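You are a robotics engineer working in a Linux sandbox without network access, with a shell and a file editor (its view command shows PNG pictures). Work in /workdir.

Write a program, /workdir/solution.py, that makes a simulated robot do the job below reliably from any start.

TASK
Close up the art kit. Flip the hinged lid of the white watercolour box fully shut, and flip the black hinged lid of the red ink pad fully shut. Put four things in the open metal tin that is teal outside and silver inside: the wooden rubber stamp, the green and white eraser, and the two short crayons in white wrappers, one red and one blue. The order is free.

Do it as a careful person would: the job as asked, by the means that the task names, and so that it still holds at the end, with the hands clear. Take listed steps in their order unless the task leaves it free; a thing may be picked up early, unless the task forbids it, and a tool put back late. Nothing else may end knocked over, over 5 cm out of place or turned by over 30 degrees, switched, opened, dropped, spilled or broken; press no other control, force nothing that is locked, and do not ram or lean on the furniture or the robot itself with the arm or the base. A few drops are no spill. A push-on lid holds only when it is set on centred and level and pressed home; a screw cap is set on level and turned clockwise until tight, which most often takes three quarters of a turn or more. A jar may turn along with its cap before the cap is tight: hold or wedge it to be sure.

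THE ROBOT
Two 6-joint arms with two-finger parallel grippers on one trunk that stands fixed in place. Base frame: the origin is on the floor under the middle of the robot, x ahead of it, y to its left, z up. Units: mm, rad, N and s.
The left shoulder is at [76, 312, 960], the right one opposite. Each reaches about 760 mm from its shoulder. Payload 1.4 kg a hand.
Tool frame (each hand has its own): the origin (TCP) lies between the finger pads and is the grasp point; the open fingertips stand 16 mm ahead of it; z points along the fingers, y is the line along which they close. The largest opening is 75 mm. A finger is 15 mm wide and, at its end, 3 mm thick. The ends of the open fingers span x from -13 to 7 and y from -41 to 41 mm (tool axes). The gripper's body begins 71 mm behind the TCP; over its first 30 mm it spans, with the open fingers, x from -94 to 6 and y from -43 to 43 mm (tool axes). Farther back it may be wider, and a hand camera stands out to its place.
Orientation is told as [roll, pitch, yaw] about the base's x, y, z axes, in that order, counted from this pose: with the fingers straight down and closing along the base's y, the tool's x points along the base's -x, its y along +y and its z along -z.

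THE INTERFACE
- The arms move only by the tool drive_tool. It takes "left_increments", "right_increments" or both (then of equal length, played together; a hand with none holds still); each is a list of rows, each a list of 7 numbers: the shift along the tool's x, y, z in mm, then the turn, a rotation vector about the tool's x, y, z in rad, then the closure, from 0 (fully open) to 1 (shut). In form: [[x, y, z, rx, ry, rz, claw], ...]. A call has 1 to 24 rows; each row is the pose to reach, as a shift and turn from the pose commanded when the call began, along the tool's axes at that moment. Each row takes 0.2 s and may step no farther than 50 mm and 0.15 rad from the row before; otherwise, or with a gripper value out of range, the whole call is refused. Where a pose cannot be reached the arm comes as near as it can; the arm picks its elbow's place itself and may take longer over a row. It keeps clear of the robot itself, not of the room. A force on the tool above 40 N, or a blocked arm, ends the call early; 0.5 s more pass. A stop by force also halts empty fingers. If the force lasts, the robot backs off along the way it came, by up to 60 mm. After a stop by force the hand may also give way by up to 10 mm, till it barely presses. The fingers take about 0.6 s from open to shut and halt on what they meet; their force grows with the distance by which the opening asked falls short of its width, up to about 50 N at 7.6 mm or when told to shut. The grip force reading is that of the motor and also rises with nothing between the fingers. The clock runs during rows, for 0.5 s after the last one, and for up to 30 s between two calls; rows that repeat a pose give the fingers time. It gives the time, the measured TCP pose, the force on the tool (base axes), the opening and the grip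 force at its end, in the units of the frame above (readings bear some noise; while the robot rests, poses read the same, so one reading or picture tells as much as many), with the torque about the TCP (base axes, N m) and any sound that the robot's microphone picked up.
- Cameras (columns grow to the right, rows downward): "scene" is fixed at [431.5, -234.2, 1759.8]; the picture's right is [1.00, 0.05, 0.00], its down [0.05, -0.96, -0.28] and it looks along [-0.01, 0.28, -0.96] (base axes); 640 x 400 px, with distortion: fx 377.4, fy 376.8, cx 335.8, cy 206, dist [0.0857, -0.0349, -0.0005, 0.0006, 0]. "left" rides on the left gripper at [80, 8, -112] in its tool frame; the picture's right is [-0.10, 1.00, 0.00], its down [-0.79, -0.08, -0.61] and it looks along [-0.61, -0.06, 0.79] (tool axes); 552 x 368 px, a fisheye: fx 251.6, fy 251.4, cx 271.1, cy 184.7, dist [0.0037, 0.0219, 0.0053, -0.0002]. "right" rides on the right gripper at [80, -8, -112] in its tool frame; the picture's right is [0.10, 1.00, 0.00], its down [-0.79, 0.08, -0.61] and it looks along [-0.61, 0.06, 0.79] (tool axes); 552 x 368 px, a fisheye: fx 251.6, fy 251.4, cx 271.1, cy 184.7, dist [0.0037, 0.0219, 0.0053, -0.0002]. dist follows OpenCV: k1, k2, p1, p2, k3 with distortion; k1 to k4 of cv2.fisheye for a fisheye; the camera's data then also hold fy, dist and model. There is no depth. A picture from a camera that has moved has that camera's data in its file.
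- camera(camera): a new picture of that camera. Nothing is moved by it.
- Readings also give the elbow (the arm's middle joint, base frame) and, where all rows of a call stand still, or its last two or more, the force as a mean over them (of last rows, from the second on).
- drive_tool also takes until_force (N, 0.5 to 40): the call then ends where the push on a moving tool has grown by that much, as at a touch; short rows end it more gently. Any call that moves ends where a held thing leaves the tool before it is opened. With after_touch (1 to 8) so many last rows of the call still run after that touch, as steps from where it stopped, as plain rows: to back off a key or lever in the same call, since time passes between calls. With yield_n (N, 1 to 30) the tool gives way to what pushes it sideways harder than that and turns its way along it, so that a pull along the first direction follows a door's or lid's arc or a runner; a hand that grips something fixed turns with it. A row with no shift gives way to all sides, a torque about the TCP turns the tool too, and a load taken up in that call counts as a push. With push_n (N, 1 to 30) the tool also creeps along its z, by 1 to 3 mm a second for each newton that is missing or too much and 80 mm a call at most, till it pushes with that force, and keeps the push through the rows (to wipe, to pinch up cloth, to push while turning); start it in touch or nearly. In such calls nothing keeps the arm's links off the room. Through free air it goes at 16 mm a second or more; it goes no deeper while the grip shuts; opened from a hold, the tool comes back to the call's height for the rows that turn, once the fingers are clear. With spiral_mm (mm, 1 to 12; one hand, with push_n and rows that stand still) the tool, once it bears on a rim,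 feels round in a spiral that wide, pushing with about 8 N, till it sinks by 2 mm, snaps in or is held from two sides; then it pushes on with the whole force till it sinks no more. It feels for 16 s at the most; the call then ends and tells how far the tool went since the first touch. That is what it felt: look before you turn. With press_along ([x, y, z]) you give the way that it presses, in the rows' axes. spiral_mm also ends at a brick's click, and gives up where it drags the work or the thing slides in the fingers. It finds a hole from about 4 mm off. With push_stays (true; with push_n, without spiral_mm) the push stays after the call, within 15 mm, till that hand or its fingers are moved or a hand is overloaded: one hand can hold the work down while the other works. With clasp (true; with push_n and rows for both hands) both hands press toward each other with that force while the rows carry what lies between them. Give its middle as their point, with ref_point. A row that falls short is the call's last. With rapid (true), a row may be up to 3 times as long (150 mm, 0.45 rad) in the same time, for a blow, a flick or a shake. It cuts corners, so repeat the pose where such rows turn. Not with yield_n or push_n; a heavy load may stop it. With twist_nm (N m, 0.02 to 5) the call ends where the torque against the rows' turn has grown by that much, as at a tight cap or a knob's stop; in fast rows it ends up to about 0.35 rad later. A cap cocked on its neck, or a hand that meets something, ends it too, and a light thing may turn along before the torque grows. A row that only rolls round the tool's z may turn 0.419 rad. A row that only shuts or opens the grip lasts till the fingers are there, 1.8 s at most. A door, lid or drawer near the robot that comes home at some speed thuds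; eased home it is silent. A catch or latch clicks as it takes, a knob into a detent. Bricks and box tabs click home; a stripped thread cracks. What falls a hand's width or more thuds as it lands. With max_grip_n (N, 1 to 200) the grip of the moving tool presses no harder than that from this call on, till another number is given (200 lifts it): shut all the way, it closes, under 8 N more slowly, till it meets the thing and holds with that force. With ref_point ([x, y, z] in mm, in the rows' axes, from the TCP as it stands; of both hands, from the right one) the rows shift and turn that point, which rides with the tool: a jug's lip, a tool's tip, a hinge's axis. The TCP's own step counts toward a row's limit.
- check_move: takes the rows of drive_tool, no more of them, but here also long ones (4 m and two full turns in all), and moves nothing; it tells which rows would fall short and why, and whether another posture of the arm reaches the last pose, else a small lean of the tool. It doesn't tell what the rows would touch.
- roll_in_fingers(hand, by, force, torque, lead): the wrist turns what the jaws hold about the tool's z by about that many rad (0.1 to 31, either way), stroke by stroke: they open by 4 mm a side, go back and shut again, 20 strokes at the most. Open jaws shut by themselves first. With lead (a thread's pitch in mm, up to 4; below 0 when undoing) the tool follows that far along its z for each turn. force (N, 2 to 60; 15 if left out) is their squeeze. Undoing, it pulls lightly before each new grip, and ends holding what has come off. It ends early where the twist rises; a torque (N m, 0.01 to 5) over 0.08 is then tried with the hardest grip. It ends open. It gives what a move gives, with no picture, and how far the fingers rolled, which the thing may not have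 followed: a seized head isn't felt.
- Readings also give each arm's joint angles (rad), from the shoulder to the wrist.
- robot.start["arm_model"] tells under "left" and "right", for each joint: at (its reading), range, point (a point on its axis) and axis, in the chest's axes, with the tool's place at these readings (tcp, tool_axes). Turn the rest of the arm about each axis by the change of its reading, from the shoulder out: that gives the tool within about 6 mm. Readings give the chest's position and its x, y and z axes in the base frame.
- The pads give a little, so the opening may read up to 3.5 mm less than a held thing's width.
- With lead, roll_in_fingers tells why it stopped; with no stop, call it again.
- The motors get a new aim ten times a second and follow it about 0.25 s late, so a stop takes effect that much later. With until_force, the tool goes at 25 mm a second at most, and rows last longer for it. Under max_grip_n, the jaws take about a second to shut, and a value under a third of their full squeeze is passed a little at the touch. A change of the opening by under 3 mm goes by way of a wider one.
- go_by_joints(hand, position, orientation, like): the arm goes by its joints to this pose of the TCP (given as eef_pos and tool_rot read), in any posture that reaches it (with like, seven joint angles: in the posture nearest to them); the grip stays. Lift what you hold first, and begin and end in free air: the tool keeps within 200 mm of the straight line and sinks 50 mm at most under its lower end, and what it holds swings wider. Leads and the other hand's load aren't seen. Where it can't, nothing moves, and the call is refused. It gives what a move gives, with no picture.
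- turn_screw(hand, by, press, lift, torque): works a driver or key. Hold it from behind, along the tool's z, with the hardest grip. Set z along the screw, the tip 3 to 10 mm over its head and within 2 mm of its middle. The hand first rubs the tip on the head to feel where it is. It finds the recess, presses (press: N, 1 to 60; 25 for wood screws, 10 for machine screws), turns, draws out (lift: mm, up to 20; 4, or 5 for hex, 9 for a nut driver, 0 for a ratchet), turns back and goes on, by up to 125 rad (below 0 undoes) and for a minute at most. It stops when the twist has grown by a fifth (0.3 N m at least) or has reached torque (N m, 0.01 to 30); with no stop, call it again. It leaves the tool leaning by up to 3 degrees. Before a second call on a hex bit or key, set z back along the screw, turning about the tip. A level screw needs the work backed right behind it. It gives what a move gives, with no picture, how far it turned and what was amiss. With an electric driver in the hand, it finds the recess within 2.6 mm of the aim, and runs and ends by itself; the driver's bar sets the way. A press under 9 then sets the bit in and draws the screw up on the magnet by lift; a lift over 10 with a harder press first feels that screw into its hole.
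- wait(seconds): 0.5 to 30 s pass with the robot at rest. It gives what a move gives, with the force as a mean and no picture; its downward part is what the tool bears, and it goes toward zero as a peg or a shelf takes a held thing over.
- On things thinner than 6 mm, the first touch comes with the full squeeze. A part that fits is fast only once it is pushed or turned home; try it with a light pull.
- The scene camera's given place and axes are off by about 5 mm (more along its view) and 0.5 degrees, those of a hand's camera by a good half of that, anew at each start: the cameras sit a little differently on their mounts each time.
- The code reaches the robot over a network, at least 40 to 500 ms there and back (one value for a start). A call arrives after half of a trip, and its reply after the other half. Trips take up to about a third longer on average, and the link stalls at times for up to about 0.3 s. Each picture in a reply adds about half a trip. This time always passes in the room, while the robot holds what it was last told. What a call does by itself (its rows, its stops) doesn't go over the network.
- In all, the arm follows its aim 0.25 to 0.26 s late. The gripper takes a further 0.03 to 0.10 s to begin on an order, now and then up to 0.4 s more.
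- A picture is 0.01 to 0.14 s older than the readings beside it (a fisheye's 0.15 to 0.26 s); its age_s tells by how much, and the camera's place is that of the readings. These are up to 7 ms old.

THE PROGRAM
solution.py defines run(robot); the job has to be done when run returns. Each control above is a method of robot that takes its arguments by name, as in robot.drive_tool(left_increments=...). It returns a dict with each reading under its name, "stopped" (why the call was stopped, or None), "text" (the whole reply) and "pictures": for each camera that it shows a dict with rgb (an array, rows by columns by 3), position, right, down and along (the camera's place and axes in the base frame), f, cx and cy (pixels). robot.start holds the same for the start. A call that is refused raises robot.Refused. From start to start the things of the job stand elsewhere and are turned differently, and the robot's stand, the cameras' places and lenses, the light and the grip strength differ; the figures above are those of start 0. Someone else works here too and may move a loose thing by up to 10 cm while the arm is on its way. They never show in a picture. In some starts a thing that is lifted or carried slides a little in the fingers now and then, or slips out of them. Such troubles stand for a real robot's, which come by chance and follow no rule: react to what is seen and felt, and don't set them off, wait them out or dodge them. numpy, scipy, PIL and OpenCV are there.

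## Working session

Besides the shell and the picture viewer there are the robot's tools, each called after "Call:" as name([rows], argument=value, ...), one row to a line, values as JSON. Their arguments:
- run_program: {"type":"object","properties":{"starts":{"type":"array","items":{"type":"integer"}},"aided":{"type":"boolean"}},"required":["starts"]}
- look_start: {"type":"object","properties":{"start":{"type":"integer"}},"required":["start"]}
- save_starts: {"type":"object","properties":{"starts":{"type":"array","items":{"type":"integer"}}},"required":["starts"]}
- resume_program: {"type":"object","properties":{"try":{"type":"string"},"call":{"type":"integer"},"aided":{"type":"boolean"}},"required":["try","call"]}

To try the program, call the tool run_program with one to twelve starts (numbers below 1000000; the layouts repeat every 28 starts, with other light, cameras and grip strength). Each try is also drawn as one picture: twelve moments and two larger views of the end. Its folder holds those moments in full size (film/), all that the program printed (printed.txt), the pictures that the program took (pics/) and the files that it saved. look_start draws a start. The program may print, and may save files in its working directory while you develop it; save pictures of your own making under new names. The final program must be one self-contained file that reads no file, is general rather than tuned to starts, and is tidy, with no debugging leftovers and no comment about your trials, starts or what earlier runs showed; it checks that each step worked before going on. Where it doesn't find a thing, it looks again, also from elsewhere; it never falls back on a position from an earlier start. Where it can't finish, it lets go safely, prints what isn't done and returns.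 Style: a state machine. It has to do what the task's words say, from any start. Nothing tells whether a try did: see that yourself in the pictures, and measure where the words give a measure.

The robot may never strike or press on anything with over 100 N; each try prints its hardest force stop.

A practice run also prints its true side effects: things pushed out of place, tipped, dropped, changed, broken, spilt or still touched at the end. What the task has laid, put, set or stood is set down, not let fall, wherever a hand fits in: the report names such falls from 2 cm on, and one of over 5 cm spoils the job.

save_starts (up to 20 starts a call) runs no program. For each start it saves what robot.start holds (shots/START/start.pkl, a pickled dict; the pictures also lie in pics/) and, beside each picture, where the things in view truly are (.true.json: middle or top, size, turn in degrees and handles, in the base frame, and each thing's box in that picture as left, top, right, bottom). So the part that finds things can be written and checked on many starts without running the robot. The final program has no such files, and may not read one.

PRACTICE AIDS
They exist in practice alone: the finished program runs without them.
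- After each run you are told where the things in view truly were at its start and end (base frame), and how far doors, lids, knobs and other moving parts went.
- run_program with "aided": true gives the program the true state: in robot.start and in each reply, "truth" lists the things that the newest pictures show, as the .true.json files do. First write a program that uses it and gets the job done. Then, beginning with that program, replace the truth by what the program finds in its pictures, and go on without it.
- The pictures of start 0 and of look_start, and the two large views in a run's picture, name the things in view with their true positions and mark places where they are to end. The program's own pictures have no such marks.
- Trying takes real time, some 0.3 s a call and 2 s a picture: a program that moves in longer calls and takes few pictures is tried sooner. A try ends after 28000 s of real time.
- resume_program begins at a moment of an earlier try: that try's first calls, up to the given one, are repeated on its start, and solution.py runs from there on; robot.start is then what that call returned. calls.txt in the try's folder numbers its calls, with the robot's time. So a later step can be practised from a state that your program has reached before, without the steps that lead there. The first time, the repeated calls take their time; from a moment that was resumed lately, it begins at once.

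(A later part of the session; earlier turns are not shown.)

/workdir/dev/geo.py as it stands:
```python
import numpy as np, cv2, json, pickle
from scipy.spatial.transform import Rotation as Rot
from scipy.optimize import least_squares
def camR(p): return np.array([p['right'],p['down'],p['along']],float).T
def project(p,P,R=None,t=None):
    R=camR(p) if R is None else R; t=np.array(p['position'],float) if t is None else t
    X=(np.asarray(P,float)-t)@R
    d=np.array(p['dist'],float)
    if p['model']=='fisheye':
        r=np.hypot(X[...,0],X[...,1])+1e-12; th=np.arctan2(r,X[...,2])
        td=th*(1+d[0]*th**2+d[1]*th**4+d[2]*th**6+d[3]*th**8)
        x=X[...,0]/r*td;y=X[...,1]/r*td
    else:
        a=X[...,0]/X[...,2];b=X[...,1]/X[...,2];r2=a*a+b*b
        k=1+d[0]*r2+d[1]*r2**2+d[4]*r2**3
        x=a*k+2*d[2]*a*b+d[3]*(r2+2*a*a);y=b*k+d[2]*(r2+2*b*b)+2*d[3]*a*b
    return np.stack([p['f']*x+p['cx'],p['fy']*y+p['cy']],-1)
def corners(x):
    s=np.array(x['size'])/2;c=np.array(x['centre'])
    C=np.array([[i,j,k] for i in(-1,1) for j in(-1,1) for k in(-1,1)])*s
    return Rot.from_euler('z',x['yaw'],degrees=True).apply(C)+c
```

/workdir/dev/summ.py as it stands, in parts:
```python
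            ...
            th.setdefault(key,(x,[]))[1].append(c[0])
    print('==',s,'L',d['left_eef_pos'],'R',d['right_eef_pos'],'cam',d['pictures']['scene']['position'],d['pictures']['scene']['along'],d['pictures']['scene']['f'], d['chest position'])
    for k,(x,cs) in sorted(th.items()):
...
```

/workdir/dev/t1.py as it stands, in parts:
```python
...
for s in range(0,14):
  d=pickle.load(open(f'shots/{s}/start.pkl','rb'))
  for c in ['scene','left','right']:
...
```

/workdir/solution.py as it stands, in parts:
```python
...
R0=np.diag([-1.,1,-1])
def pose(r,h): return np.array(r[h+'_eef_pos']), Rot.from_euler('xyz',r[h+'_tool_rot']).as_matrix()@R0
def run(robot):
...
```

View /workdir/dev/m1.png

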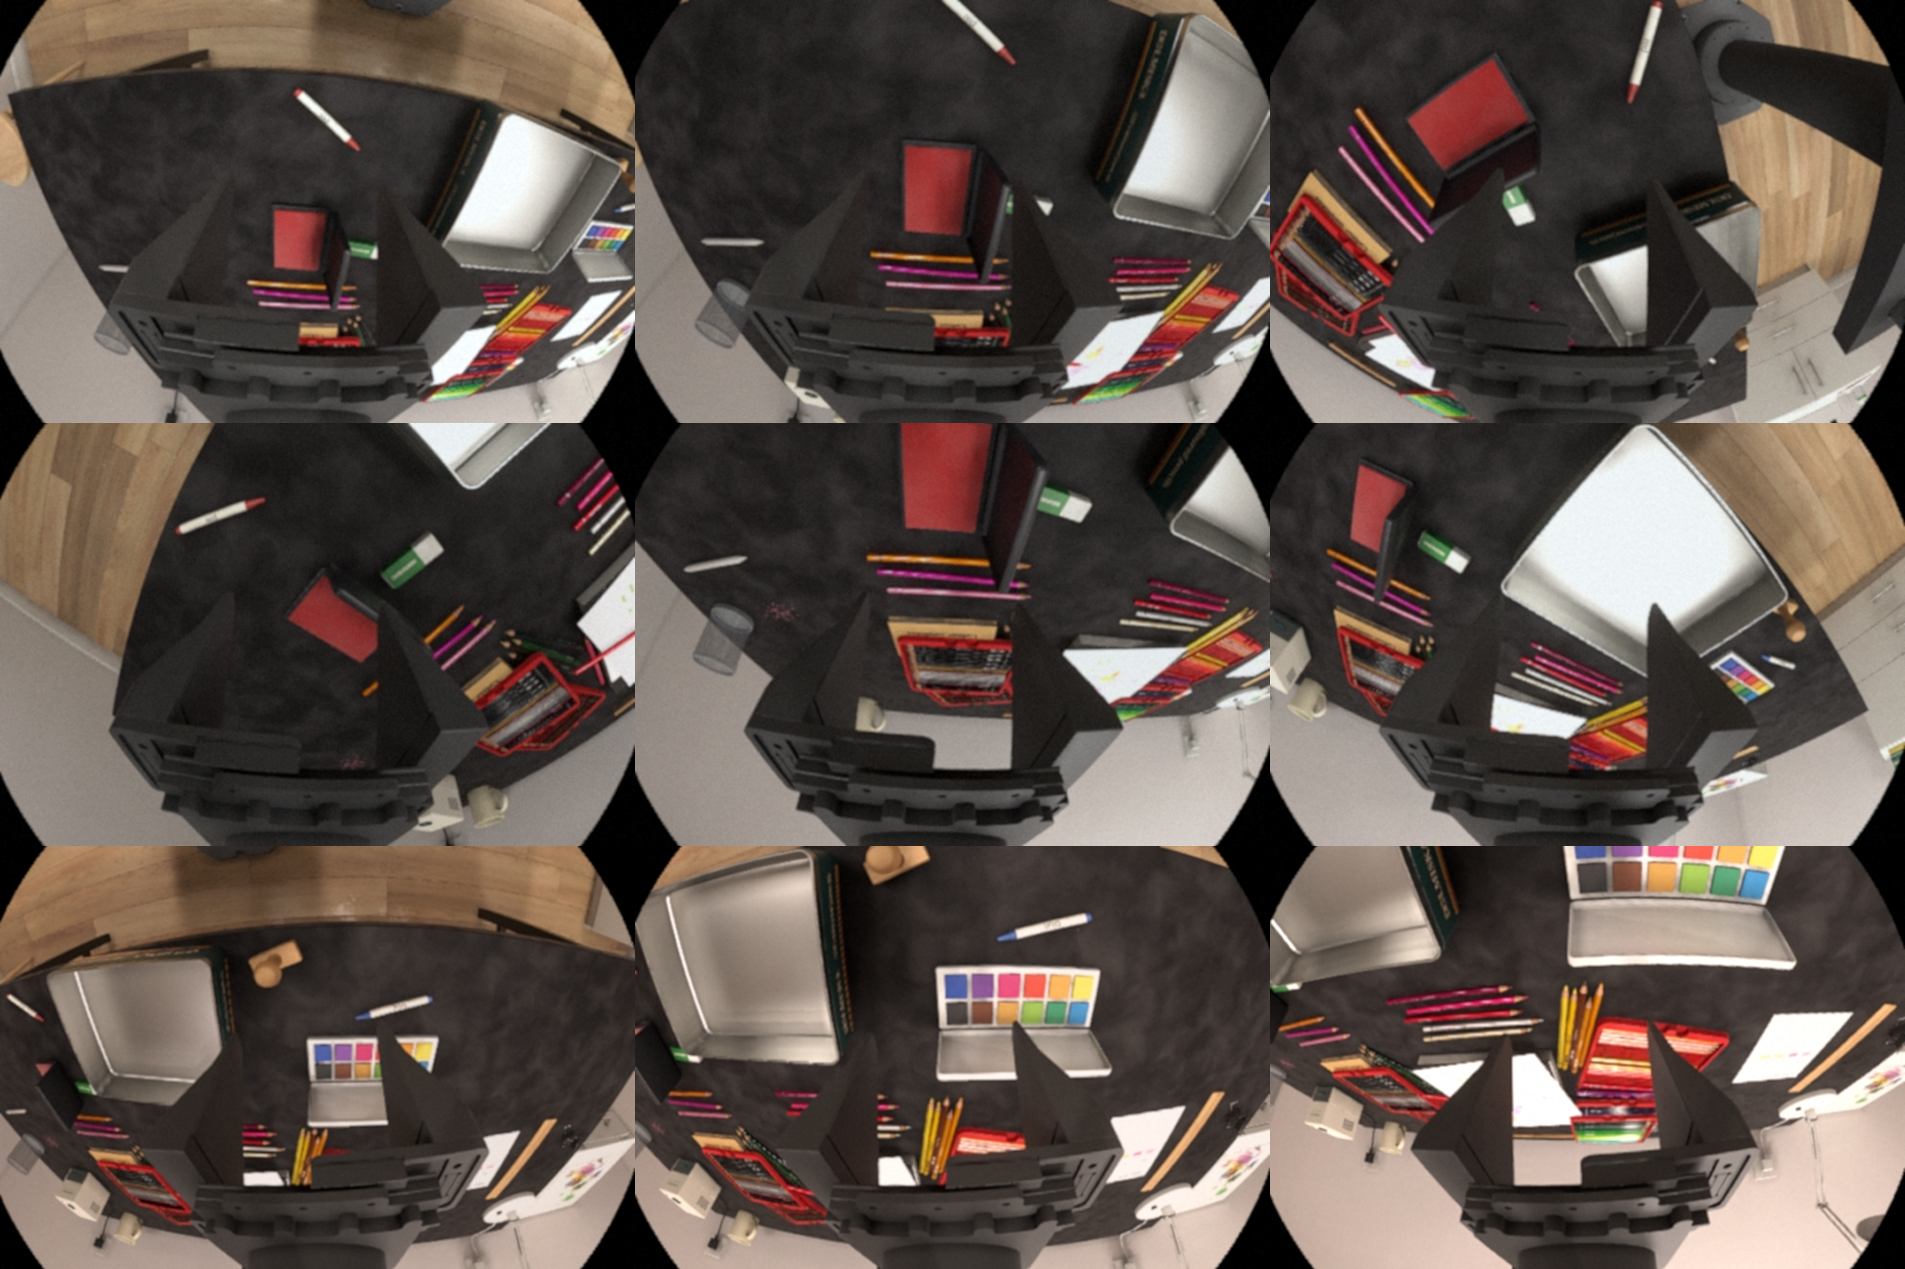

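```bash
cd /workdir; cat > dev/t2.py <<'E'
import sys; sys.path.insert(0,'dev')
from geo import *
def truth(s):
    th={}
    for c in ['scene','left','right']:
        for x in json.load(open(f'shots/{s}/pics/000_{c}.true.json'))['things']:
            th[(x['name'],tuple(x.get('centre',x.get('top'))))]=x
    T=list(th.values())
    if not any(x['name']=='ink pad' for x in T):
        l=[x for x in T if x['name']=='ink pad lid'][0]
        T.append(dict(name='ink pad',centre=[l['pivot'][0],l['pivot'][1]-36,756],size=[110,72,12],yaw=0))
    return T
def outline(x,n=40):
    s=np.array(x['size'][:2])/2;t=np.linspace(-1,1,n)
    P=np.r_[np.c_[t,t*0+1],np.c_[t,t*0-1],np.c_[t*0+1,t],np.c_[t*0-1,t]]*s
    a=np.radians(x['yaw']);return P@np.array([[np.cos(a),np.sin(a)],[-np.sin(a),np.cos(a)]])+x['centre'][:2]
if __name__=='__main__':
  for s in range(28):
    T=[x for x in truth(s) if 'size' in x and 'centre' in x]
    o=[]
    for x in T:
        if x['name'] in('crayon','eraser','rubber stamp','box of watercolours','ink pad'):
            for y in T:
                if y is x: continue
                d=np.linalg.norm(outline(x)[:,None]-outline(y)[None],axis=2).min()
                dc=np.linalg.norm(outline(y)-x['centre'][:2],axis=1).min()
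                if d<30 and (x['name'] in('crayon','eraser','rubber stamp') or y['name']=='pencil tin'): o.append(f"{x['name'][:6]}-{y['name'][:10]} {d:.0f}/{dc:.0f}")
    print(s,o)
E
python3 dev/t2.py
cat > dev/t3.py <<'E'
import sys; sys.path.insert(0,'dev')
from geo import *
L=pickle.load(open('runs/003_start0/log.pkl','rb'))
pics=[(c,p) for t,r in L for c,p in r['pictures'].items()]
xs=np.arange(280,900,1.);ys=np.arange(-560,600,1.)
G=np.stack([*np.meshgrid(xs,ys,indexing='ij'),np.full((len(xs),len(ys)),750.)],-1)
def ortho(p):
    u=project(p,G).astype(np.float32)
    return cv2.remap(p['rgb'],u[...,0],u[...,1],cv2.INTER_CUBIC)
g=lambda im:(255*(im/255.)**.55).astype(np.uint8)[...,::-1]
cv2.imwrite('dev/m1.png',np.vstack([g(ortho(pics[-1][1])),g(ortho(pics[3][1]))]))
E
python3 dev/t3.py
```

```text
0 ['rubber-pencil tin 25/54', 'eraser-ink pad 25/57', 'crayon-box of wat 22/39']
1 []
2 ['rubber-box of wat 20/47', 'eraser-ink pad 26/57', 'box of-pencil tin 26/111']
3 ['eraser-ink pad 14/32']
4 []
5 ['rubber-pencil tin 29/57']
6 []
7 ['rubber-box of wat 14/42', 'crayon-box of wat 19/31']
8 []
9 []
10 ['rubber-box of wat 18/34', 'eraser-crayon 26/57', 'crayon-eraser 26/34', 'crayon-pencil tin 29/34']
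11 ['rubber-box of wat 20/46']
12 ['rubber-pencil tin 16/44', 'eraser-pencil tin 19/52']
13 ['rubber-pencil tin 22/46', 'eraser-ink pad 18/50']
14 ['eraser-pencil tin 27/44', 'crayon-ink pad 21/60', 'box of-pencil tin 14/97']
15 ['crayon-pencil tin 18/23']
16 ['crayon-pencil tin 14/29']
17 ['crayon-pencil tin 26/37']
18 ['crayon-box of wat 20/57']
19 []
20 ['rubber-box of wat 16/41']
21 ['rubber-box of wat 25/53']
22 ['eraser-pencil tin 17/48', 'crayon-box of wat 22/68']
23 ['rubber-box of wat 16/35', 'eraser-ink pad 14/46']
24 ['eraser-ink pad 17/48']
25 ['eraser-crayon 22/54', 'eraser-ink pad 23/56', 'crayon-eraser 22/62']
26 ['rubber-pencil tin 28/56', 'crayon-box of wat 21/49', 'crayon-pencil tin 23/38']
27 ['eraser-pencil tin 22/48']
```

View /workdir/dev/m1.png

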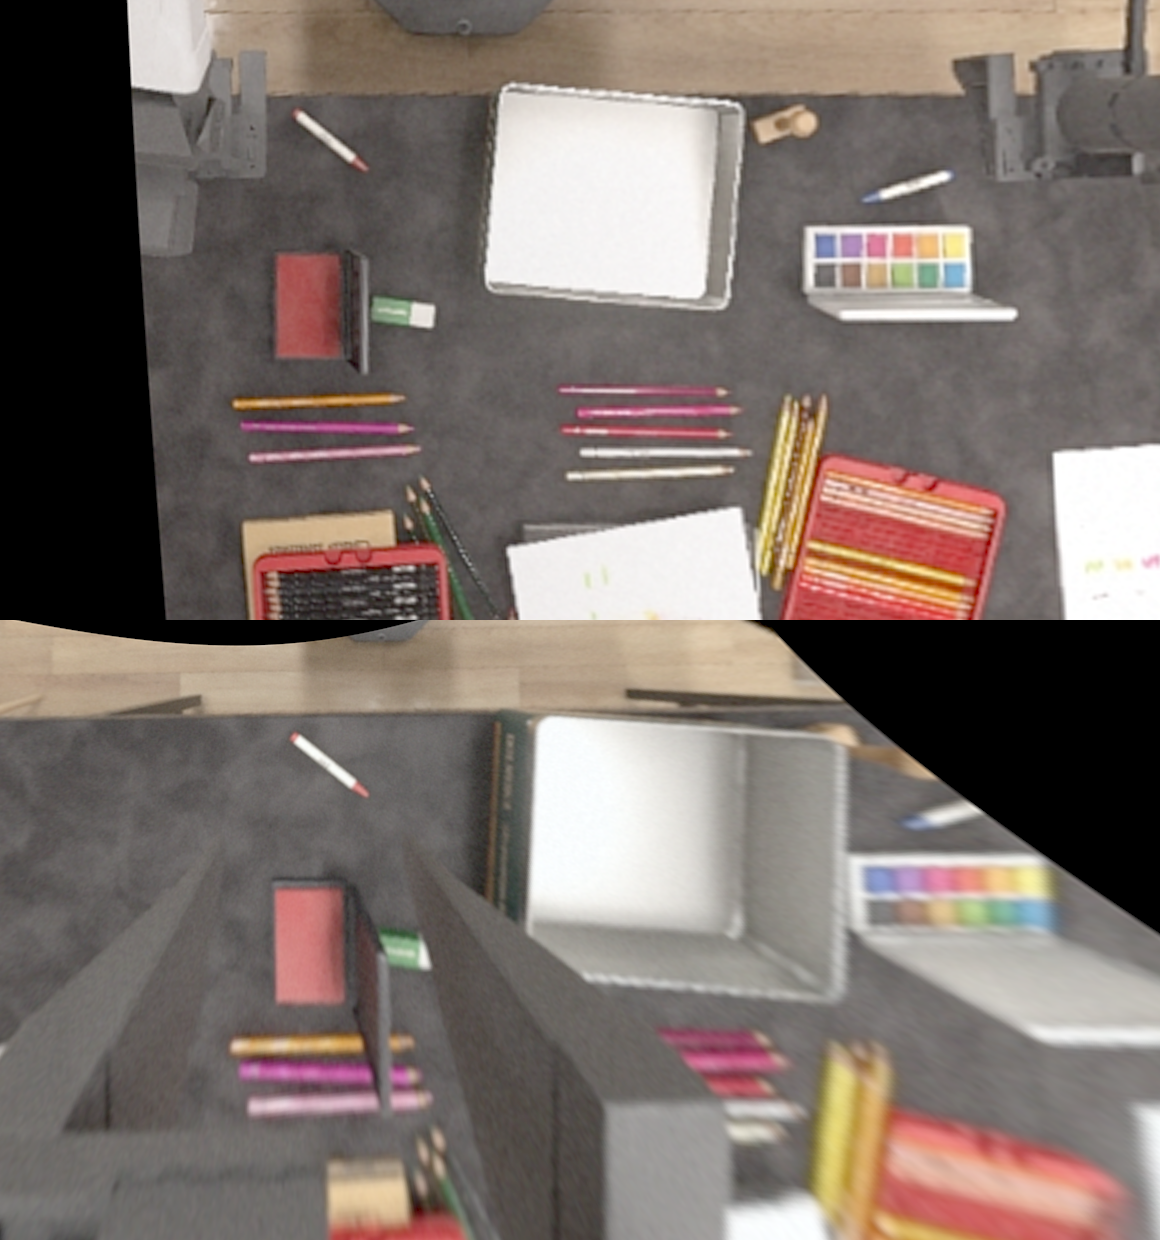

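```bash
cd /workdir; cat > dev/t3.py <<'E'
import sys; sys.path.insert(0,'dev')
from geo import *
L=pickle.load(open('runs/003_start0/log.pkl','rb'))
pics=[(c,p) for t,r in L for c,p in r['pictures'].items()]
xs=np.arange(330,800,1.);ys=np.arange(-560,100,1.)
G=np.stack([*np.meshgrid(xs,ys,indexing='ij'),np.full((len(xs),len(ys)),750.)],-1)
def ortho(p):
    u=project(p,G).astype(np.float32)
    return cv2.remap(p['rgb'],u[...,0],u[...,1],cv2.INTER_CUBIC)
def bp(im):
    g=np.log(im.astype(np.float32).mean(2)+4)
    m=((im.max(2)<90)&(im.max(2)>5)).astype(np.float32); m=cv2.erode(m,np.ones((7,7)))
    b=lambda s:cv2.GaussianBlur(g*m,(0,0),s)/(cv2.GaussianBlur(m,(0,0),s)+1e-4)
    return np.clip(128+(b(2.5)-b(15))*m*1000,0,255).astype(np.uint8)
d=pickle.load(open('shots/17/start.pkl','rb'))
cv2.imwrite('dev/m1.png',np.vstack([np.hstack([bp(ortho(pics[-1][1])),bp(ortho(pics[3][1]))]),np.hstack([bp(ortho(pics[10][1])),bp(ortho(d['pictures']['scene']))])]))
E
python3 dev/t3.py
```

```text
(no output)
```

View /workdir/dev/m1.png

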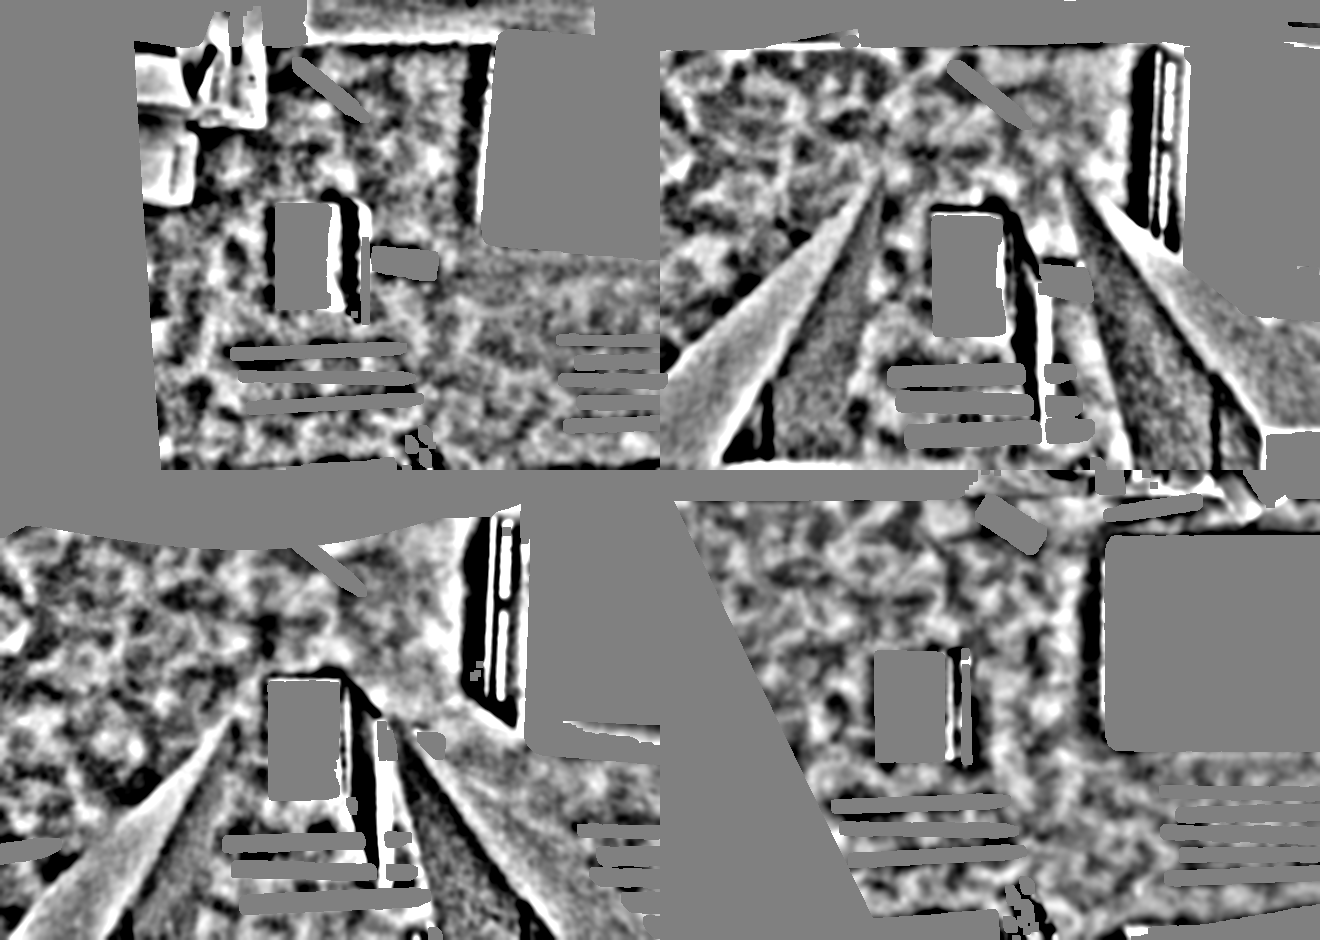

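```bash
cd /workdir; cat > dev/t4.py <<'E'
import sys; sys.path.insert(0,'dev')
from geo import *
np.set_printoptions(precision=1,suppress=True,linewidth=200)
L=pickle.load(open('runs/003_start0/log.pkl','rb'))
pics=[(c,p) for t,r in L for c,p in r['pictures'].items()]
S=2.
xs=np.arange(330,900,S);ys=np.arange(-660,700,S)
G=np.stack([*np.meshgrid(xs,ys,indexing='ij'),np.full((len(xs),len(ys)),750.)],-1)
def ortho(p,R=None,t=None):
    u=project(p,G,R,t).astype(np.float32)
    return cv2.remap(cv2.GaussianBlur(p['rgb'],(0,0),.7),u[...,0],u[...,1],cv2.INTER_LINEAR)
def bp(im):
    g=np.log(im.astype(np.float32).mean(2)+4)
    m=((im.max(2)<90)&(im.max(2)>5)).astype(np.float32); m=cv2.erode(m,np.ones((5,5)))
    b=lambda s:cv2.GaussianBlur(g*m,(0,0),s)/(cv2.GaussianBlur(m,(0,0),s)+1e-4)
    return np.tanh((b(1.2)-b(7))*m*10)
A=bp(ortho(pics[0][1]))
vis=[]
for k in (3,10,17,24):
    B=bp(ortho(pics[k][1]))
    V=cv2.cvtColor(np.clip(128+B*127,0,255).astype(np.uint8),cv2.COLOR_GRAY2BGR);V=cv2.resize(V,None,fx=1.4,fy=1.4)
    h=14;r=20
    for i in range(h+r,len(xs)-h-r,10):
        for j in range(h+r,len(ys)-h-r,10):
            T=B[i-h:i+h+1,j-h:j+h+1]
            if T.std()<.1: continue
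            C=cv2.matchTemplate(A[i-h-r:i+h+r+1,j-h-r:j+h+r+1],T,cv2.TM_CCOEFF_NORMED)
            _,mx,_,loc=cv2.minMaxLoc(C)
            if mx>.5:
                cv2.arrowedLine(V,(int(j*1.4),int(i*1.4)),(int(1.4*(j+loc[0]-r)),int(1.4*(i+loc[1]-r))),(0,255,0) if mx>.7 else (0,0,255),1)
    vis.append(V)
cv2.imwrite('dev/m1.png',np.vstack([np.hstack(vis[:2]),np.hstack(vis[2:])]))
E
python3 dev/t4.py
```

```text
(no output)
```

View /workdir/dev/m1.png

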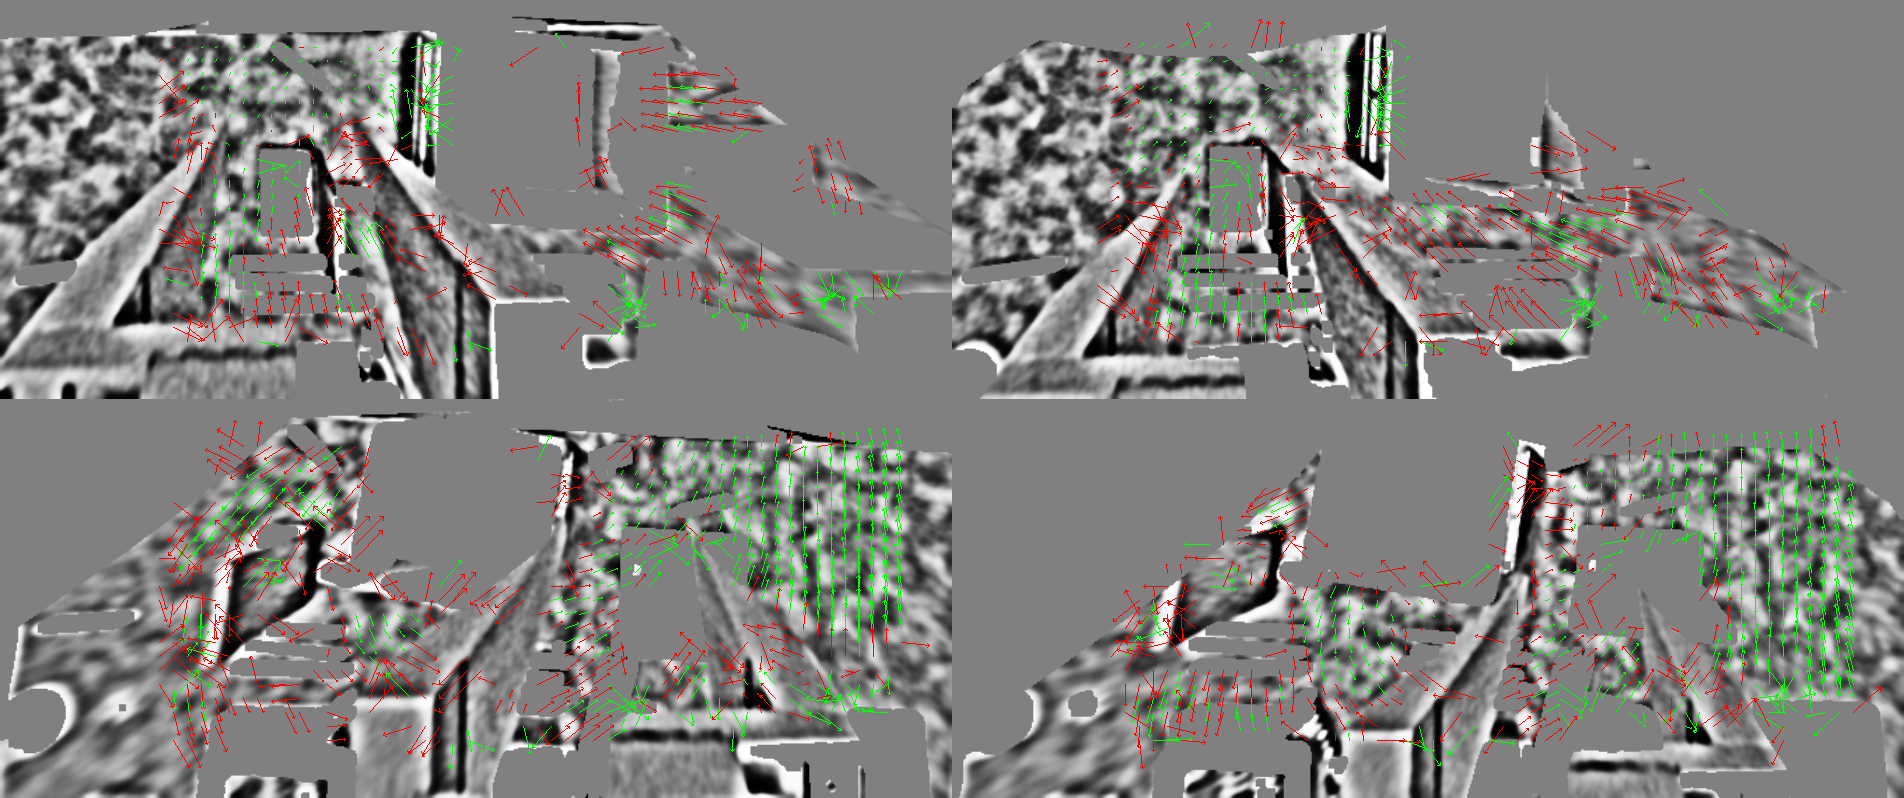

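```bash
cd /workdir; cat > dev/reg.py <<'E'
import sys; sys.path.insert(0,'dev')
from geo import *
np.set_printoptions(precision=1,suppress=True,linewidth=200)
S=2.
xs=np.arange(260,900,S);ys=np.arange(-700,740,S)
G=np.stack([*np.meshgrid(xs,ys,indexing='ij'),np.full((len(xs),len(ys)),750.)],-1)
def tex(p,R=None,t=None,mask=None):
    u=project(p,G,R,t).astype(np.float32)
    rgb=cv2.GaussianBlur(p['rgb'].astype(np.float32),(0,0),.6)
    g=rgb.mean(2)
    lv=np.median(cv2.remap(g,u[...,0],u[...,1],cv2.INTER_LINEAR,borderValue=np.nan)[60:200][np.isfinite(cv2.remap(g,u[...,0],u[...,1],cv2.INTER_LINEAR,borderValue=np.nan)[60:200])])
    ok=((rgb.max(2)<2.0*lv)&(g>.35*lv)&(np.ptp(rgb,axis=2)<.45*g+4)).astype(np.uint8)
    if mask is not None: ok&=mask
    ok=cv2.erode(ok,np.ones((3,3)))
    m=(cv2.remap(ok.astype(np.float32),u[...,0],u[...,1],cv2.INTER_LINEAR)>.99).astype(np.float32)
    g=np.log(cv2.remap(g,u[...,0],u[...,1],cv2.INTER_LINEAR)+4)
    b=lambda s:cv2.GaussianBlur(g*m,(0,0),s)/(cv2.GaussianBlur(m,(0,0),s)+1e-4)
    return np.tanh((b(1.2)-b(7))*m*10),m,u
def handmask(c):
    m=np.ones((368,552),np.uint8)
    P=np.array([[203,148],[105,265],[135,330],[185,368],[385,368],[425,320],[452,258],[338,138],[330,255],[215,255]])
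    if c=='right': P=P*[-1,1]+[542,0]
    cv2.fillPoly(m,[P.astype(np.int32)],0); return cv2.erode(m,np.ones((9,9)))
def register(ref,p,c,R=None,t=None):
    A,mA=ref
    R=camR(p) if R is None else R; t=np.array(p['position']) if t is None else t
    for r,tol in((25,4),(6,2.),(3,1.5)):
        B,mB,u=tex(p,R,t,handmask(c)); h=13
        P=[];U=[]
        for i in range(h+r,len(xs)-h-r,9):
            for j in range(h+r,len(ys)-h-r,9):
                if mB[i-h:i+h+1,j-h:j+h+1].mean()<.6 or mA[i-h:i+h+1,j-h:j+h+1].mean()<.4: continue
                if np.linalg.norm(G[i,j,:2]-t[:2])>1.6*(t[2]-750): continue
                C=cv2.matchTemplate(A[i-h-r:i+h+r+1,j-h-r:j+h+r+1],B[i-h:i+h+1,j-h:j+h+1],cv2.TM_CCOEFF_NORMED)
                _,mx,_,(a,b)=cv2.minMaxLoc(C)
                if mx<.45 or min(a,b)==0 or max(a,b)==2*r: continue
                sub=lambda l,m,n:.5*(l-n)/(l-2*m+n-1e-9)
                P.append(G[i,j]+S*np.array([b-r+sub(*C[b-1:b+2,a]),a-r+sub(*C[b,a-1:a+2]),0]));U.append(u[i,j])
        P=np.array(P);U=np.array(U)
        if len(P)<10: return None
        def res(v): return project(p,P,Rot.from_rotvec(v[:3]).as_matrix()@R,t+v[3:])-U
        sc=np.array([.06]*3+[15]*3)
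        r0=res(np.zeros(6));J=np.stack([(res(np.eye(6)[k]*sc[k]*.01)-r0)*100 for k in range(6)],-1)
        rng=np.random.default_rng(0);best=None
        for _ in range(300):
            k=rng.choice(len(P),3,replace=False);Jk=J[k].reshape(-1,6)
            v=-np.linalg.solve(Jk.T@Jk+np.eye(6),Jk.T@r0[k].ravel())
            n=(np.linalg.norm(r0+J@v,axis=1)<tol).sum()
            if best is None or n>best[0]: best=(n,v)
        f=least_squares(lambda v:np.r_[res(v*sc).ravel(),v*.5],best[1],loss='cauchy',f_scale=tol/3)
        v=f.x*sc;e=np.linalg.norm(res(v),axis=1)
        R=Rot.from_rotvec(v[:3]).as_matrix()@R;t=t+v[3:]
    return R,t,(e<tol).sum(),len(e),np.median(e)
R0=np.diag([-1.,1,-1])
def pose(r,h): return np.array(r[h+'_eef_pos']), Rot.from_euler('xyz',r[h+'_tool_rot']).as_matrix()@R0
def show(ref,p,c,rd):
    o=register(ref,p,c)
    if o is None: print('fail');return
    R,t,n,N,e=o; dR=R@camR(p).T
    pt,Rt=pose(rd,c)
    tcp=t+dR@(pt-p['position'])
    print(c[0],pt,np.degrees(rd[c+'_tool_rot']),'| rot base',np.degrees(Rot.from_matrix(dR).as_rotvec()),'tool',Rt.T@np.degrees(Rot.from_matrix(dR).as_rotvec()),'tcp err',tcp-pt,n,N,round(e,2))
if __name__=='__main__':
    L=pickle.load(open('runs/003_start0/log.pkl','rb'))
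    ref=tex(L[0][1]['pictures']['scene'])[:2]
    for tag,r in L:
        if 'left_eef_pos' in r: rd=r
        for c,p in r['pictures'].items():
            if c!='scene': show(ref,p,c,rd)
    for s in range(1,28):
        d=pickle.load(open(f'shots/{s}/start.pkl','rb'));ref=tex(d['pictures']['scene'])[:2]
        for c in('left','right'): print(s,end=' ');show(ref,d['pictures'][c],c,d)
E
time python3 dev/reg.py
```

```text
r [ 254.9  -94.2 1016.1] [0.6 0.1 0. ] | rot base [-2.4 -0.  -0.9] tool [ 2.4 -0.1  0.9] tcp err [ 8.3 -1.8 -6.6] 167 182 0.48
l [251.4 477.1 985.7] [0.6 0.1 0. ] | rot base [-3.3 -0.4  2.9] tool [ 3.3 -0.4 -2.9] tcp err [ 2.3 -1.7 -3.9] 115 119 0.34
r [ 399.6 -250.   931.1] [-0.1 -0.2  0. ] | rot base [-1.3  1.6 -1.1] tool [1.3 1.6 1.1] tcp err [ 4.6  6.1 -4.7] 117 142 0.86
r [ 400.4 -250.1  931.6] [-0.1 -0.4  0. ] | rot base [-1.2  1.4 -1. ] tool [1.2 1.4 1. ] tcp err [ 5.6  5.9 -4.4] 113 141 0.83
r [ 400.3 -249.3  929.1] [0.1 0.2 0. ] | rot base [-1.3  1.2 -1.2] tool [1.3 1.2 1.3] tcp err [ 4.9  5.8 -4.7] 109 138 0.89
r [ 400.7 -248.6  928.9] [0.1 0.1 0.1] | rot base [-1.3  1.1 -1.2] tool [1.3 1.1 1.2] tcp err [ 4.5  6.  -5.3] 102 136 0.95
r [ 399.1 -250.3  926. ] [0.  0.4 0.1] | rot base [-1.3  1.4 -1.2] tool [1.3 1.4 1.2] tcp err [ 5.6  6.5 -5.6] 101 132 0.84
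r [ 400.8 -250.5  927.7] [0.1 0.1 0.1] | rot base [-1.   1.1 -1. ] tool [1.  1.1 1. ] tcp err [ 4.7  5.5 -4.9] 102 136 0.99
r [ 403.3 -252.8  928. ] [ 0.1 -0.3 -0.1] | rot base [-0.9  1.3 -1. ] tool [1.  1.3 1. ] tcp err [ 4.9  5.5 -4.8] 111 140 1.01
r [ 502.5 -251.2  900.3] [-0.1 -0.5  0. ] | rot base [-0.8  2.5 -0.5] tool [0.8 2.5 0.5] tcp err [ 4.   6.6 -6.5] 110 171 1.11
r [ 501.  -251.2  900.5] [ 0.  -0.1 -0.1] | rot base [-0.8  2.4 -0.5] tool [0.8 2.4 0.5] tcp err [ 5.3  5.9 -4. ] 117 177 1.17
r [ 497.5 -201.7  891.8] [ 1.1  1.  59.4] | rot base [-1.8  1.9 -1. ] tool [-0.8  2.5  1. ] tcp err [ 0.2  2.8 -3.5] 140 200 0.95
r [ 500.2 -196.1  901. ] [  0.1   0.4 -59. ] | rot base [-2.   1.5 -0.7] tool [ 2.3 -0.9  0.7] tcp err [ 5.2  3.  -6.6] 224 284 0.84
r [ 578.6 -249.1  899.7] [ -0.5 -24.9  -0.4] | rot base [-0.3  2.1 -0.9] tool [0.7 2.1 0.6] tcp err [ 4.1  7.3 -7.8] 136 164 0.67
r [452.1 -53.1 925.4] [ -0.5 -11.2  29.9] | rot base [-2.1  1.3 -1.1] tool [1.4 2.2 0.9] tcp err [ 3.5  0.5 -5. ] 149 179 0.69
r [ 350.3 -351.2  896.3] [0.2 0.8 0.2] | rot base [-0.   0.7 -1.3] tool [-0.   0.7  1.3] tcp err [ 3.3  9.7 -8.9] 76 114 1.09
l [399.2 252.4 933.7] [-0.2 -0.6 -0.1] | rot base [-1.9  2.2  2.8] tool [ 1.8  2.1 -2.8] tcp err [-1.4  8.9  3.4] 284 319 0.46
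l [399.1 250.6 930.2] [-0.1  0.6  0.2] | rot base [-1.8  2.1  2.9] tool [ 1.8  2.1 -2.8] tcp err [-1.6  9.   4. ] 276 304 0.45
l [401.7 249.  929.7] [ 0.1 -0.1  0.1] | rot base [-1.8  2.3  2.8] tool [ 1.8  2.3 -2.8] tcp err [-1.6  9.6  3.6] 280 312 0.49
l [400.  249.7 925.1] [ 0.   0.1 -0.1] | rot base [-1.7  2.3  2.8] tool [ 1.7  2.3 -2.8] tcp err [-2.2  9.3  3.6] 264 293 0.51
l [400.1 249.6 925.7] [ 0.   0.1 -0.2] | rot base [-1.7  2.1  2.9] tool [ 1.7  2.1 -2.9] tcp err [-1.8  8.9  3.8] 266 296 0.48
l [403.7 251.3 927.9] [ 0.  -0.3 -0.2] | rot base [-1.7  2.1  2.6] tool [ 1.7  2.1 -2.6] tcp err [-1.9  7.1  3.6] 270 311 0.47
l [499.8 250.2 901.9] [ 0.2 -0.1  0.2] | rot base [-1.7  2.8  2.6] tool [ 1.7  2.8 -2.6] tcp err [-3.4  7.4  1.9] 284 337 0.54
l [501.2 250.3 901.6] [ 0.2 -0.2  0.2] | rot base [-1.7  2.4  2.6] tool [ 1.7  2.4 -2.6] tcp err [-2.5  7.3  4. ] 284 341 0.49
l [499.3 203.2 888.4] [ 1.   0.5 59.6] | rot base [-1.9  2.5  3. ] tool [-1.2  2.9 -3. ] tcp err [-0.3  6.   4.3] 86 129 1.04
l [500.4 199.3 902.8] [ -0.1   0.2 -59.2] | rot base [-0.9  3.4  2.9] tool [ 3.3  1.  -2.9] tcp err [ 1.4 15.5  4.2] 76 105 0.95
l [580.3 244.6 898.3] [ -0.4 -25.   -1.1] | rot base [-2.4  3.   1.5] tool [ 1.6  3.  -2.4] tcp err [-3.5  8.  -3.2] 118 160 0.79
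l [454.1  52.7 923.1] [  0.6 -10.7 -29. ] | rot base [-0.   3.3  2.5] tool [ 1.1  2.9 -2.8] tcp err [-0.9 16.4 -0.1] 160 193 0.64
l [352.3 349.8 897.3] [-0.2  0.3 -0.3] | rot base [-2.4  1.8  2.6] tool [ 2.4  1.8 -2.5] tcp err [-0.   4.6  2.2] 125 156 0.52
1 l [273.9 449.6 960.4] [0.6 0.1 0.3] | rot base [ 0.7 -1.3  2.9] tool [-0.7 -1.3 -3. ] tcp err [ 9.4 -4.1 -0.4] 108 115 0.48
1 r [ 344.  -194.9  962.6] [-0.2 -0.4  0.2] | rot base [-2.6  1.4 -1.4] tool [2.6 1.4 1.3] tcp err [  3.6 -10.3  -3.9] 306 335 0.4
2 l [ 254.9  473.9 1001.6] [0.7 0.1 0.1] | rot base [-0.2 -0.4 -2.5] tool [ 0.2 -0.4  2.5] tcp err [-13.6   7.8   5.4] 161 167 0.34
2 r [ 308.4 -124.8  962.8] [0.6 0.  0.2] | rot base [0.7 2.2 0.9] tool [-0.7  2.2 -0.8] tcp err [-14.6   0.1   0.9] 270 292 0.46
3 l [ 264.8  458.  1009.8] [ 0.6 -0.1  0. ] | rot base [-0.8  2.  -2.2] tool [0.8 2.  2.2] tcp err [-1.1 -5.3 -8.1] 122 127 0.38
3 r [ 312.4 -113.2  962.7] [0.4 0.1 0.1] | rot base [ 0.1 -1.3 -0.6] tool [-0.1 -1.3  0.6] tcp err [ 0.9 -7.2  1.9] 232 254 0.42
4 l [278.9 438.2 964. ] [ 0.6 -0.1  0.5] | rot base [ 3.  -3.7 -4.8] tool [-2.9 -3.8  4.7] tcp err [-9.   0.4 -4. ] 234 257 0.35
4 r [ 342.3 -199.1  962.5] [-0.2 -0.5  0. ] | rot base [-2.5  2.5  3. ] tool [ 2.5  2.5 -3.1] tcp err [ -9.4 -11.9  -0.8] 273 292 0.32
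5 l [259.9 471.  961.5] [0.5 0.5 0.1] | rot base [-1.2  0.5 -1.2] tool [1.2 0.5 1.2] tcp err [ 5.6 -8.2  2.4] 87 93 0.61
5 r [ 259.8  -87.6 1004.6] [ 0.  -0.5  0. ] | rot base [-2.5  0.5  1.8] tool [ 2.4  0.5 -1.8] tcp err [11.6 -5.3 -5.3] 219 232 0.32
6 l [239.1 493.2 961.4] [0.5 0.2 0.1] | rot base [1.4 0.7 0.8] tool [-1.4  0.7 -0.8] tcp err [ -4.1 -11.6  -1.1] 77 84 0.54
6 r [ 257.7  -92.4 1006.5] [-0.1 -0.3  0.1] | rot base [-0.1  0.1  1.2] tool [ 0.1  0.1 -1.2] tcp err [  1.6 -11.    0.2] 189 216 0.57
7 l [286.7 428.8 961.2] [0.5 0.4 0.3] | rot base [-0.5 -1.  -0.8] tool [ 0.5 -1.   0.8] tcp err [-14.2  14.5   4.7] 221 231 0.36
7 r [ 347.7 -188.2  962.6] [-0.1 -0.3  0.1] | rot base [ 0.6  1.5 -2.1] tool [-0.6  1.5  2.1] tcp err [-13.2  11.1   2.6] 311 336 0.43
8 l [258.8 468.7 961.4] [0.7 0.  0.2] | rot base [-1.2 -0.3 -2.4] tool [ 1.2 -0.3  2.4] tcp err [-3.5 -3.3  7.3] 85 94 0.47
8 r [ 312.3 -117.5  963.6] [ 0.8 -0.4  0.1] | rot base [-2.1  4.8  1.8] tool [ 2.1  4.8 -1.7] tcp err [  2.5 -16.8   0.3] 183 196 0.44
9 l [259.2 471.5 960.9] [0.4 0.4 0.2] | rot base [-1.  -1.3 -2.2] tool [ 1.  -1.3  2.2] tcp err [ -1.  -14.5  -6.9] 62 75 0.66
9 r [ 318.1 -105.3  985.5] [ 0.1 -0.6  0.1] | rot base [-1.7  3.2  1.1] tool [ 1.7  3.2 -1.1] tcp err [  2.1 -21.2   4.9] 210 229 0.53
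10 l [247.8 481.4 961.7] [0.5 0.6 0. ] | rot base [-2.  -0.  -0.3] tool [ 2.  -0.   0.3] tcp err [13.8 -1.4 -0.8] 99 105 0.46
10 r [ 312.  -120.9  990.2] [-0.2 -0.5  0.2] | rot base [-0.   1.   3.3] tool [-0.   1.  -3.3] tcp err [12.2 -1.6  0.8] 173 204 0.64
11 l [278.4 438.9 990.5] [0.7 0.1 0.2] | rot base [-0.9 -1.3 -3.5] tool [ 0.9 -1.3  3.5] tcp err [ 1.   4.2 -4.2] 130 144 0.63
11 r [ 304.2 -134.8  996.3] [0.5 0.  0.1] | rot base [-2.4  0.9  1.6] tool [ 2.4  0.9 -1.6] tcp err [ 2.3 -0.3 -5.5] 303 330 0.31
12 l [ 275.9  441.3 1009.6] [ 0.5  0.4 -0.1] | rot base [-2.6  5.4  0. ] tool [2.6 5.4 0. ] tcp err [ -5.3 -17.3  -7.2] 199 211 0.5
12 r [ 345.8 -191.5  962.6] [-0.2 -0.3  0.1] | rot base [-0.  -0.4 -3.8] tool [ 0.  -0.3  3.8] tcp err [-5.6 -6.6 -0.7] 287 316 0.37
13 l [267.8 458.9 961.1] [0.7 0.3 0.1] | rot base [-3.8  1.2 -2.2] tool [3.8 1.2 2.3] tcp err [-3.7 -2.3 -5.4] 98 117 0.44
13 r [ 306.9 -127.5 1003. ] [0.3 0.2 0.2] | rot base [ 0.5 -1.6 -0. ] tool [-0.5 -1.6  0. ] tcp err [-5.7  1.4  4.9] 373 389 0.31
14 l [254.8 470.8 960.6] [0.6 0.3 0.1] | rot base [-2.9  0.6 -0.2] tool [2.9 0.6 0.3] tcp err [ 2.4  4.5 -1.4] 99 107 0.45
14 r [261.  -76.2 992.7] [-0.6  0.2  0.2] | rot base [ 2.  -3.9  2.5] tool [-2.  -4.  -2.5] tcp err [-0.9 24.  -8.4] 218 230 0.25
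15 l [260.7 467.2 982.9] [ 0.3 -0.1  0. ] | rot base [-1.1  1.5  3.1] tool [ 1.1  1.5 -3.1] tcp err [12.3  7.7  5. ] 123 133 0.62
15 r [ 252.  -101.5 1014.8] [0.4 0.2 0.1] | rot base [ 2.4 -1.6 -1.7] tool [-2.4 -1.6  1.7] tcp err [ 4.7 21.8 -4.7] 161 173 0.32
16 l [259.  469.9 993.2] [ 0.6 -0.1  0.2] | rot base [-2.2 -2.5  3.4] tool [ 2.2 -2.5 -3.5] tcp err [-3.6  3.2 -4.7] 183 195 0.51
16 r [ 315.3 -109.1  962.8] [ 0.7 -0.2  0.1] | rot base [-0.6  1.5 -4.3] tool [0.6 1.4 4.4] tcp err [-15.8   5.1  -6.3] 67 92 0.88
17 l [255.5 471.5 960.9] [0.6 0.2 0.3] | rot base [ 2.6 -2.9  1.1] tool [-2.6 -2.9 -1.1] tcp err [-26.5   6.5   4.8] 153 162 0.29
17 r [320.9 -93.2 962.4] [-0.1 -0.3  0.3] | rot base [ 0.6 -0.7 -0.9] tool [-0.6 -0.7  1. ] tcp err [-13.9  -3.1  -0.1] 235 246 0.48
18 l [242.8 484.9 961.9] [0.2 0.4 0.2] | rot base [-1.   1.4  0.7] tool [ 1.   1.4 -0.7] tcp err [ 7.  -3.1  0.1] 77 82 0.46
18 r [ 316.2 -106.   963.1] [ 0.7 -0.3  0. ] | rot base [-4.8  0.1  2.4] tool [ 4.7  0.2 -2.4] tcp err [ 2.4 -6.3 -6.4] 90 108 0.73
19 l [273.8 442.1 958.5] [0.6 0.5 0. ] | rot base [0.9 3.  0.9] tool [-0.9  3.  -0.9] tcp err [ 3.5 -0.3  5.8] 131 142 0.41
19 r [ 351.4 -181.7  962.9] [-0.2 -0.3  0.1] | rot base [ 2.  -0.4  1.4] tool [-2.  -0.4 -1.4] tcp err [ 6.4  5.8 -1.8] 254 278 0.32
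20 l [265.  458.7 960.2] [0.5 0.3 0.2] | rot base [ 1.   0.2 -2.3] tool [-1.   0.2  2.3] tcp err [-9.  -5.8  9.2] 110 119 0.38
20 r [ 348.5 -183.2  962.3] [0.5 0.  0.1] | rot base [-1.3 -0.4 -1.2] tool [ 1.3 -0.4  1.2] tcp err [ 0.6 -5.9 -1.9] 265 287 0.41
21 l [ 268.6  452.5 1019.4] [0.5 0.  0.2] | rot base [ 1.   0.1 -0.8] tool [-1.   0.   0.8] tcp err [16.3  2.1 -0.3] 187 206 0.61
21 r [ 299.7 -147.  1019.4] [-0.4 -0.1  0.2] | rot base [ 1.8 -2.3 -2.3] tool [-1.8 -2.3  2.4] tcp err [ 7.1 11.3 -3.7] 364 402 0.5
22 l [ 250.8  472.2 1013. ] [0.7 0.1 0.2] | rot base [-0.4 -1.6 -2.3] tool [ 0.4 -1.6  2.3] tcp err [ 3.2  1.  -2.7] 132 138 0.44
22 r [ 301.7 -141.4 1005.1] [ 0.7 -0.2  0.1] | rot base [-0.7  2.9 -3.3] tool [0.7 2.9 3.3] tcp err [ 3.8 -0.9  1.4] 261 278 0.48
23 l [246.2 481.6 960.8] [0.7 0.  0.2] | rot base [ 0.7 -3.3  1.8] tool [-0.7 -3.3 -1.8] tcp err [-1.6 10.  -2.9] 87 101 0.65
23 r [ 254.6  -94.1 1019.3] [0.5 0.2 0.1] | rot base [-1.2  0.7  0.6] tool [ 1.2  0.7 -0.6] tcp err [-8.4 -3.2  2.8] 337 351 0.48
24 l [261.5 462.6 960.4] [0.5 0.5 0. ] | rot base [-2.   1.8  0.1] tool [ 2.   1.8 -0.1] tcp err [-19.7  -9.9  -2.8] 119 126 0.28
24 r [ 305.8 -131.4  962.6] [0.4 0.  0.1] | rot base [0.  0.5 0.8] tool [-0.   0.5 -0.8] tcp err [-15.9  -7.6   5.2] 279 283 0.25
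25 l [ 260.9  467.7 1001.8] [ 0.6 -0.1  0.2] | rot base [ 1.6 -2.5 -3.4] tool [-1.5 -2.5  3.4] tcp err [ 6.9 16.   4.5] 102 124 0.77
25 r [ 247.8 -110.9 1024.7] [0.6 0.1 0.1] | rot base [-2.1  0.8 -3.9] tool [2.1 0.7 3.9] tcp err [10.2 -6.7  1.5] 320 352 0.45
26 l [ 281.3  432.9 1011.4] [0.6 0.4 0. ] | rot base [-2.3  3.2  0.8] tool [ 2.3  3.2 -0.8] tcp err [  2.1 -14.3  -0.1] 90 98 0.45
26 r [ 346.1 -190.9  962.7] [-0.2 -0.3  0. ] | rot base [0.8 1.  1.5] tool [-0.8  1.  -1.5] tcp err [ -0.4 -11.8   0.9] 253 276 0.49
27 l [263.  459.7 961.1] [0.3 0.5 0.1] | rot base [-0.3  0.5 -2.3] tool [0.2 0.5 2.3] tcp err [ 1.2 -6.1 -6.4] 96 106 0.5
27 r [ 254.4  -96.  1011.7] [0.3 0.2 0.1] | rot base [ 0.3 -2.8  1.1] tool [-0.3 -2.8 -1.1] tcp err [-3.8  3.3 -0.3] 294 297 0.39
real	0m39.829s
user	0m38.763s
sys	0m2.199s
```

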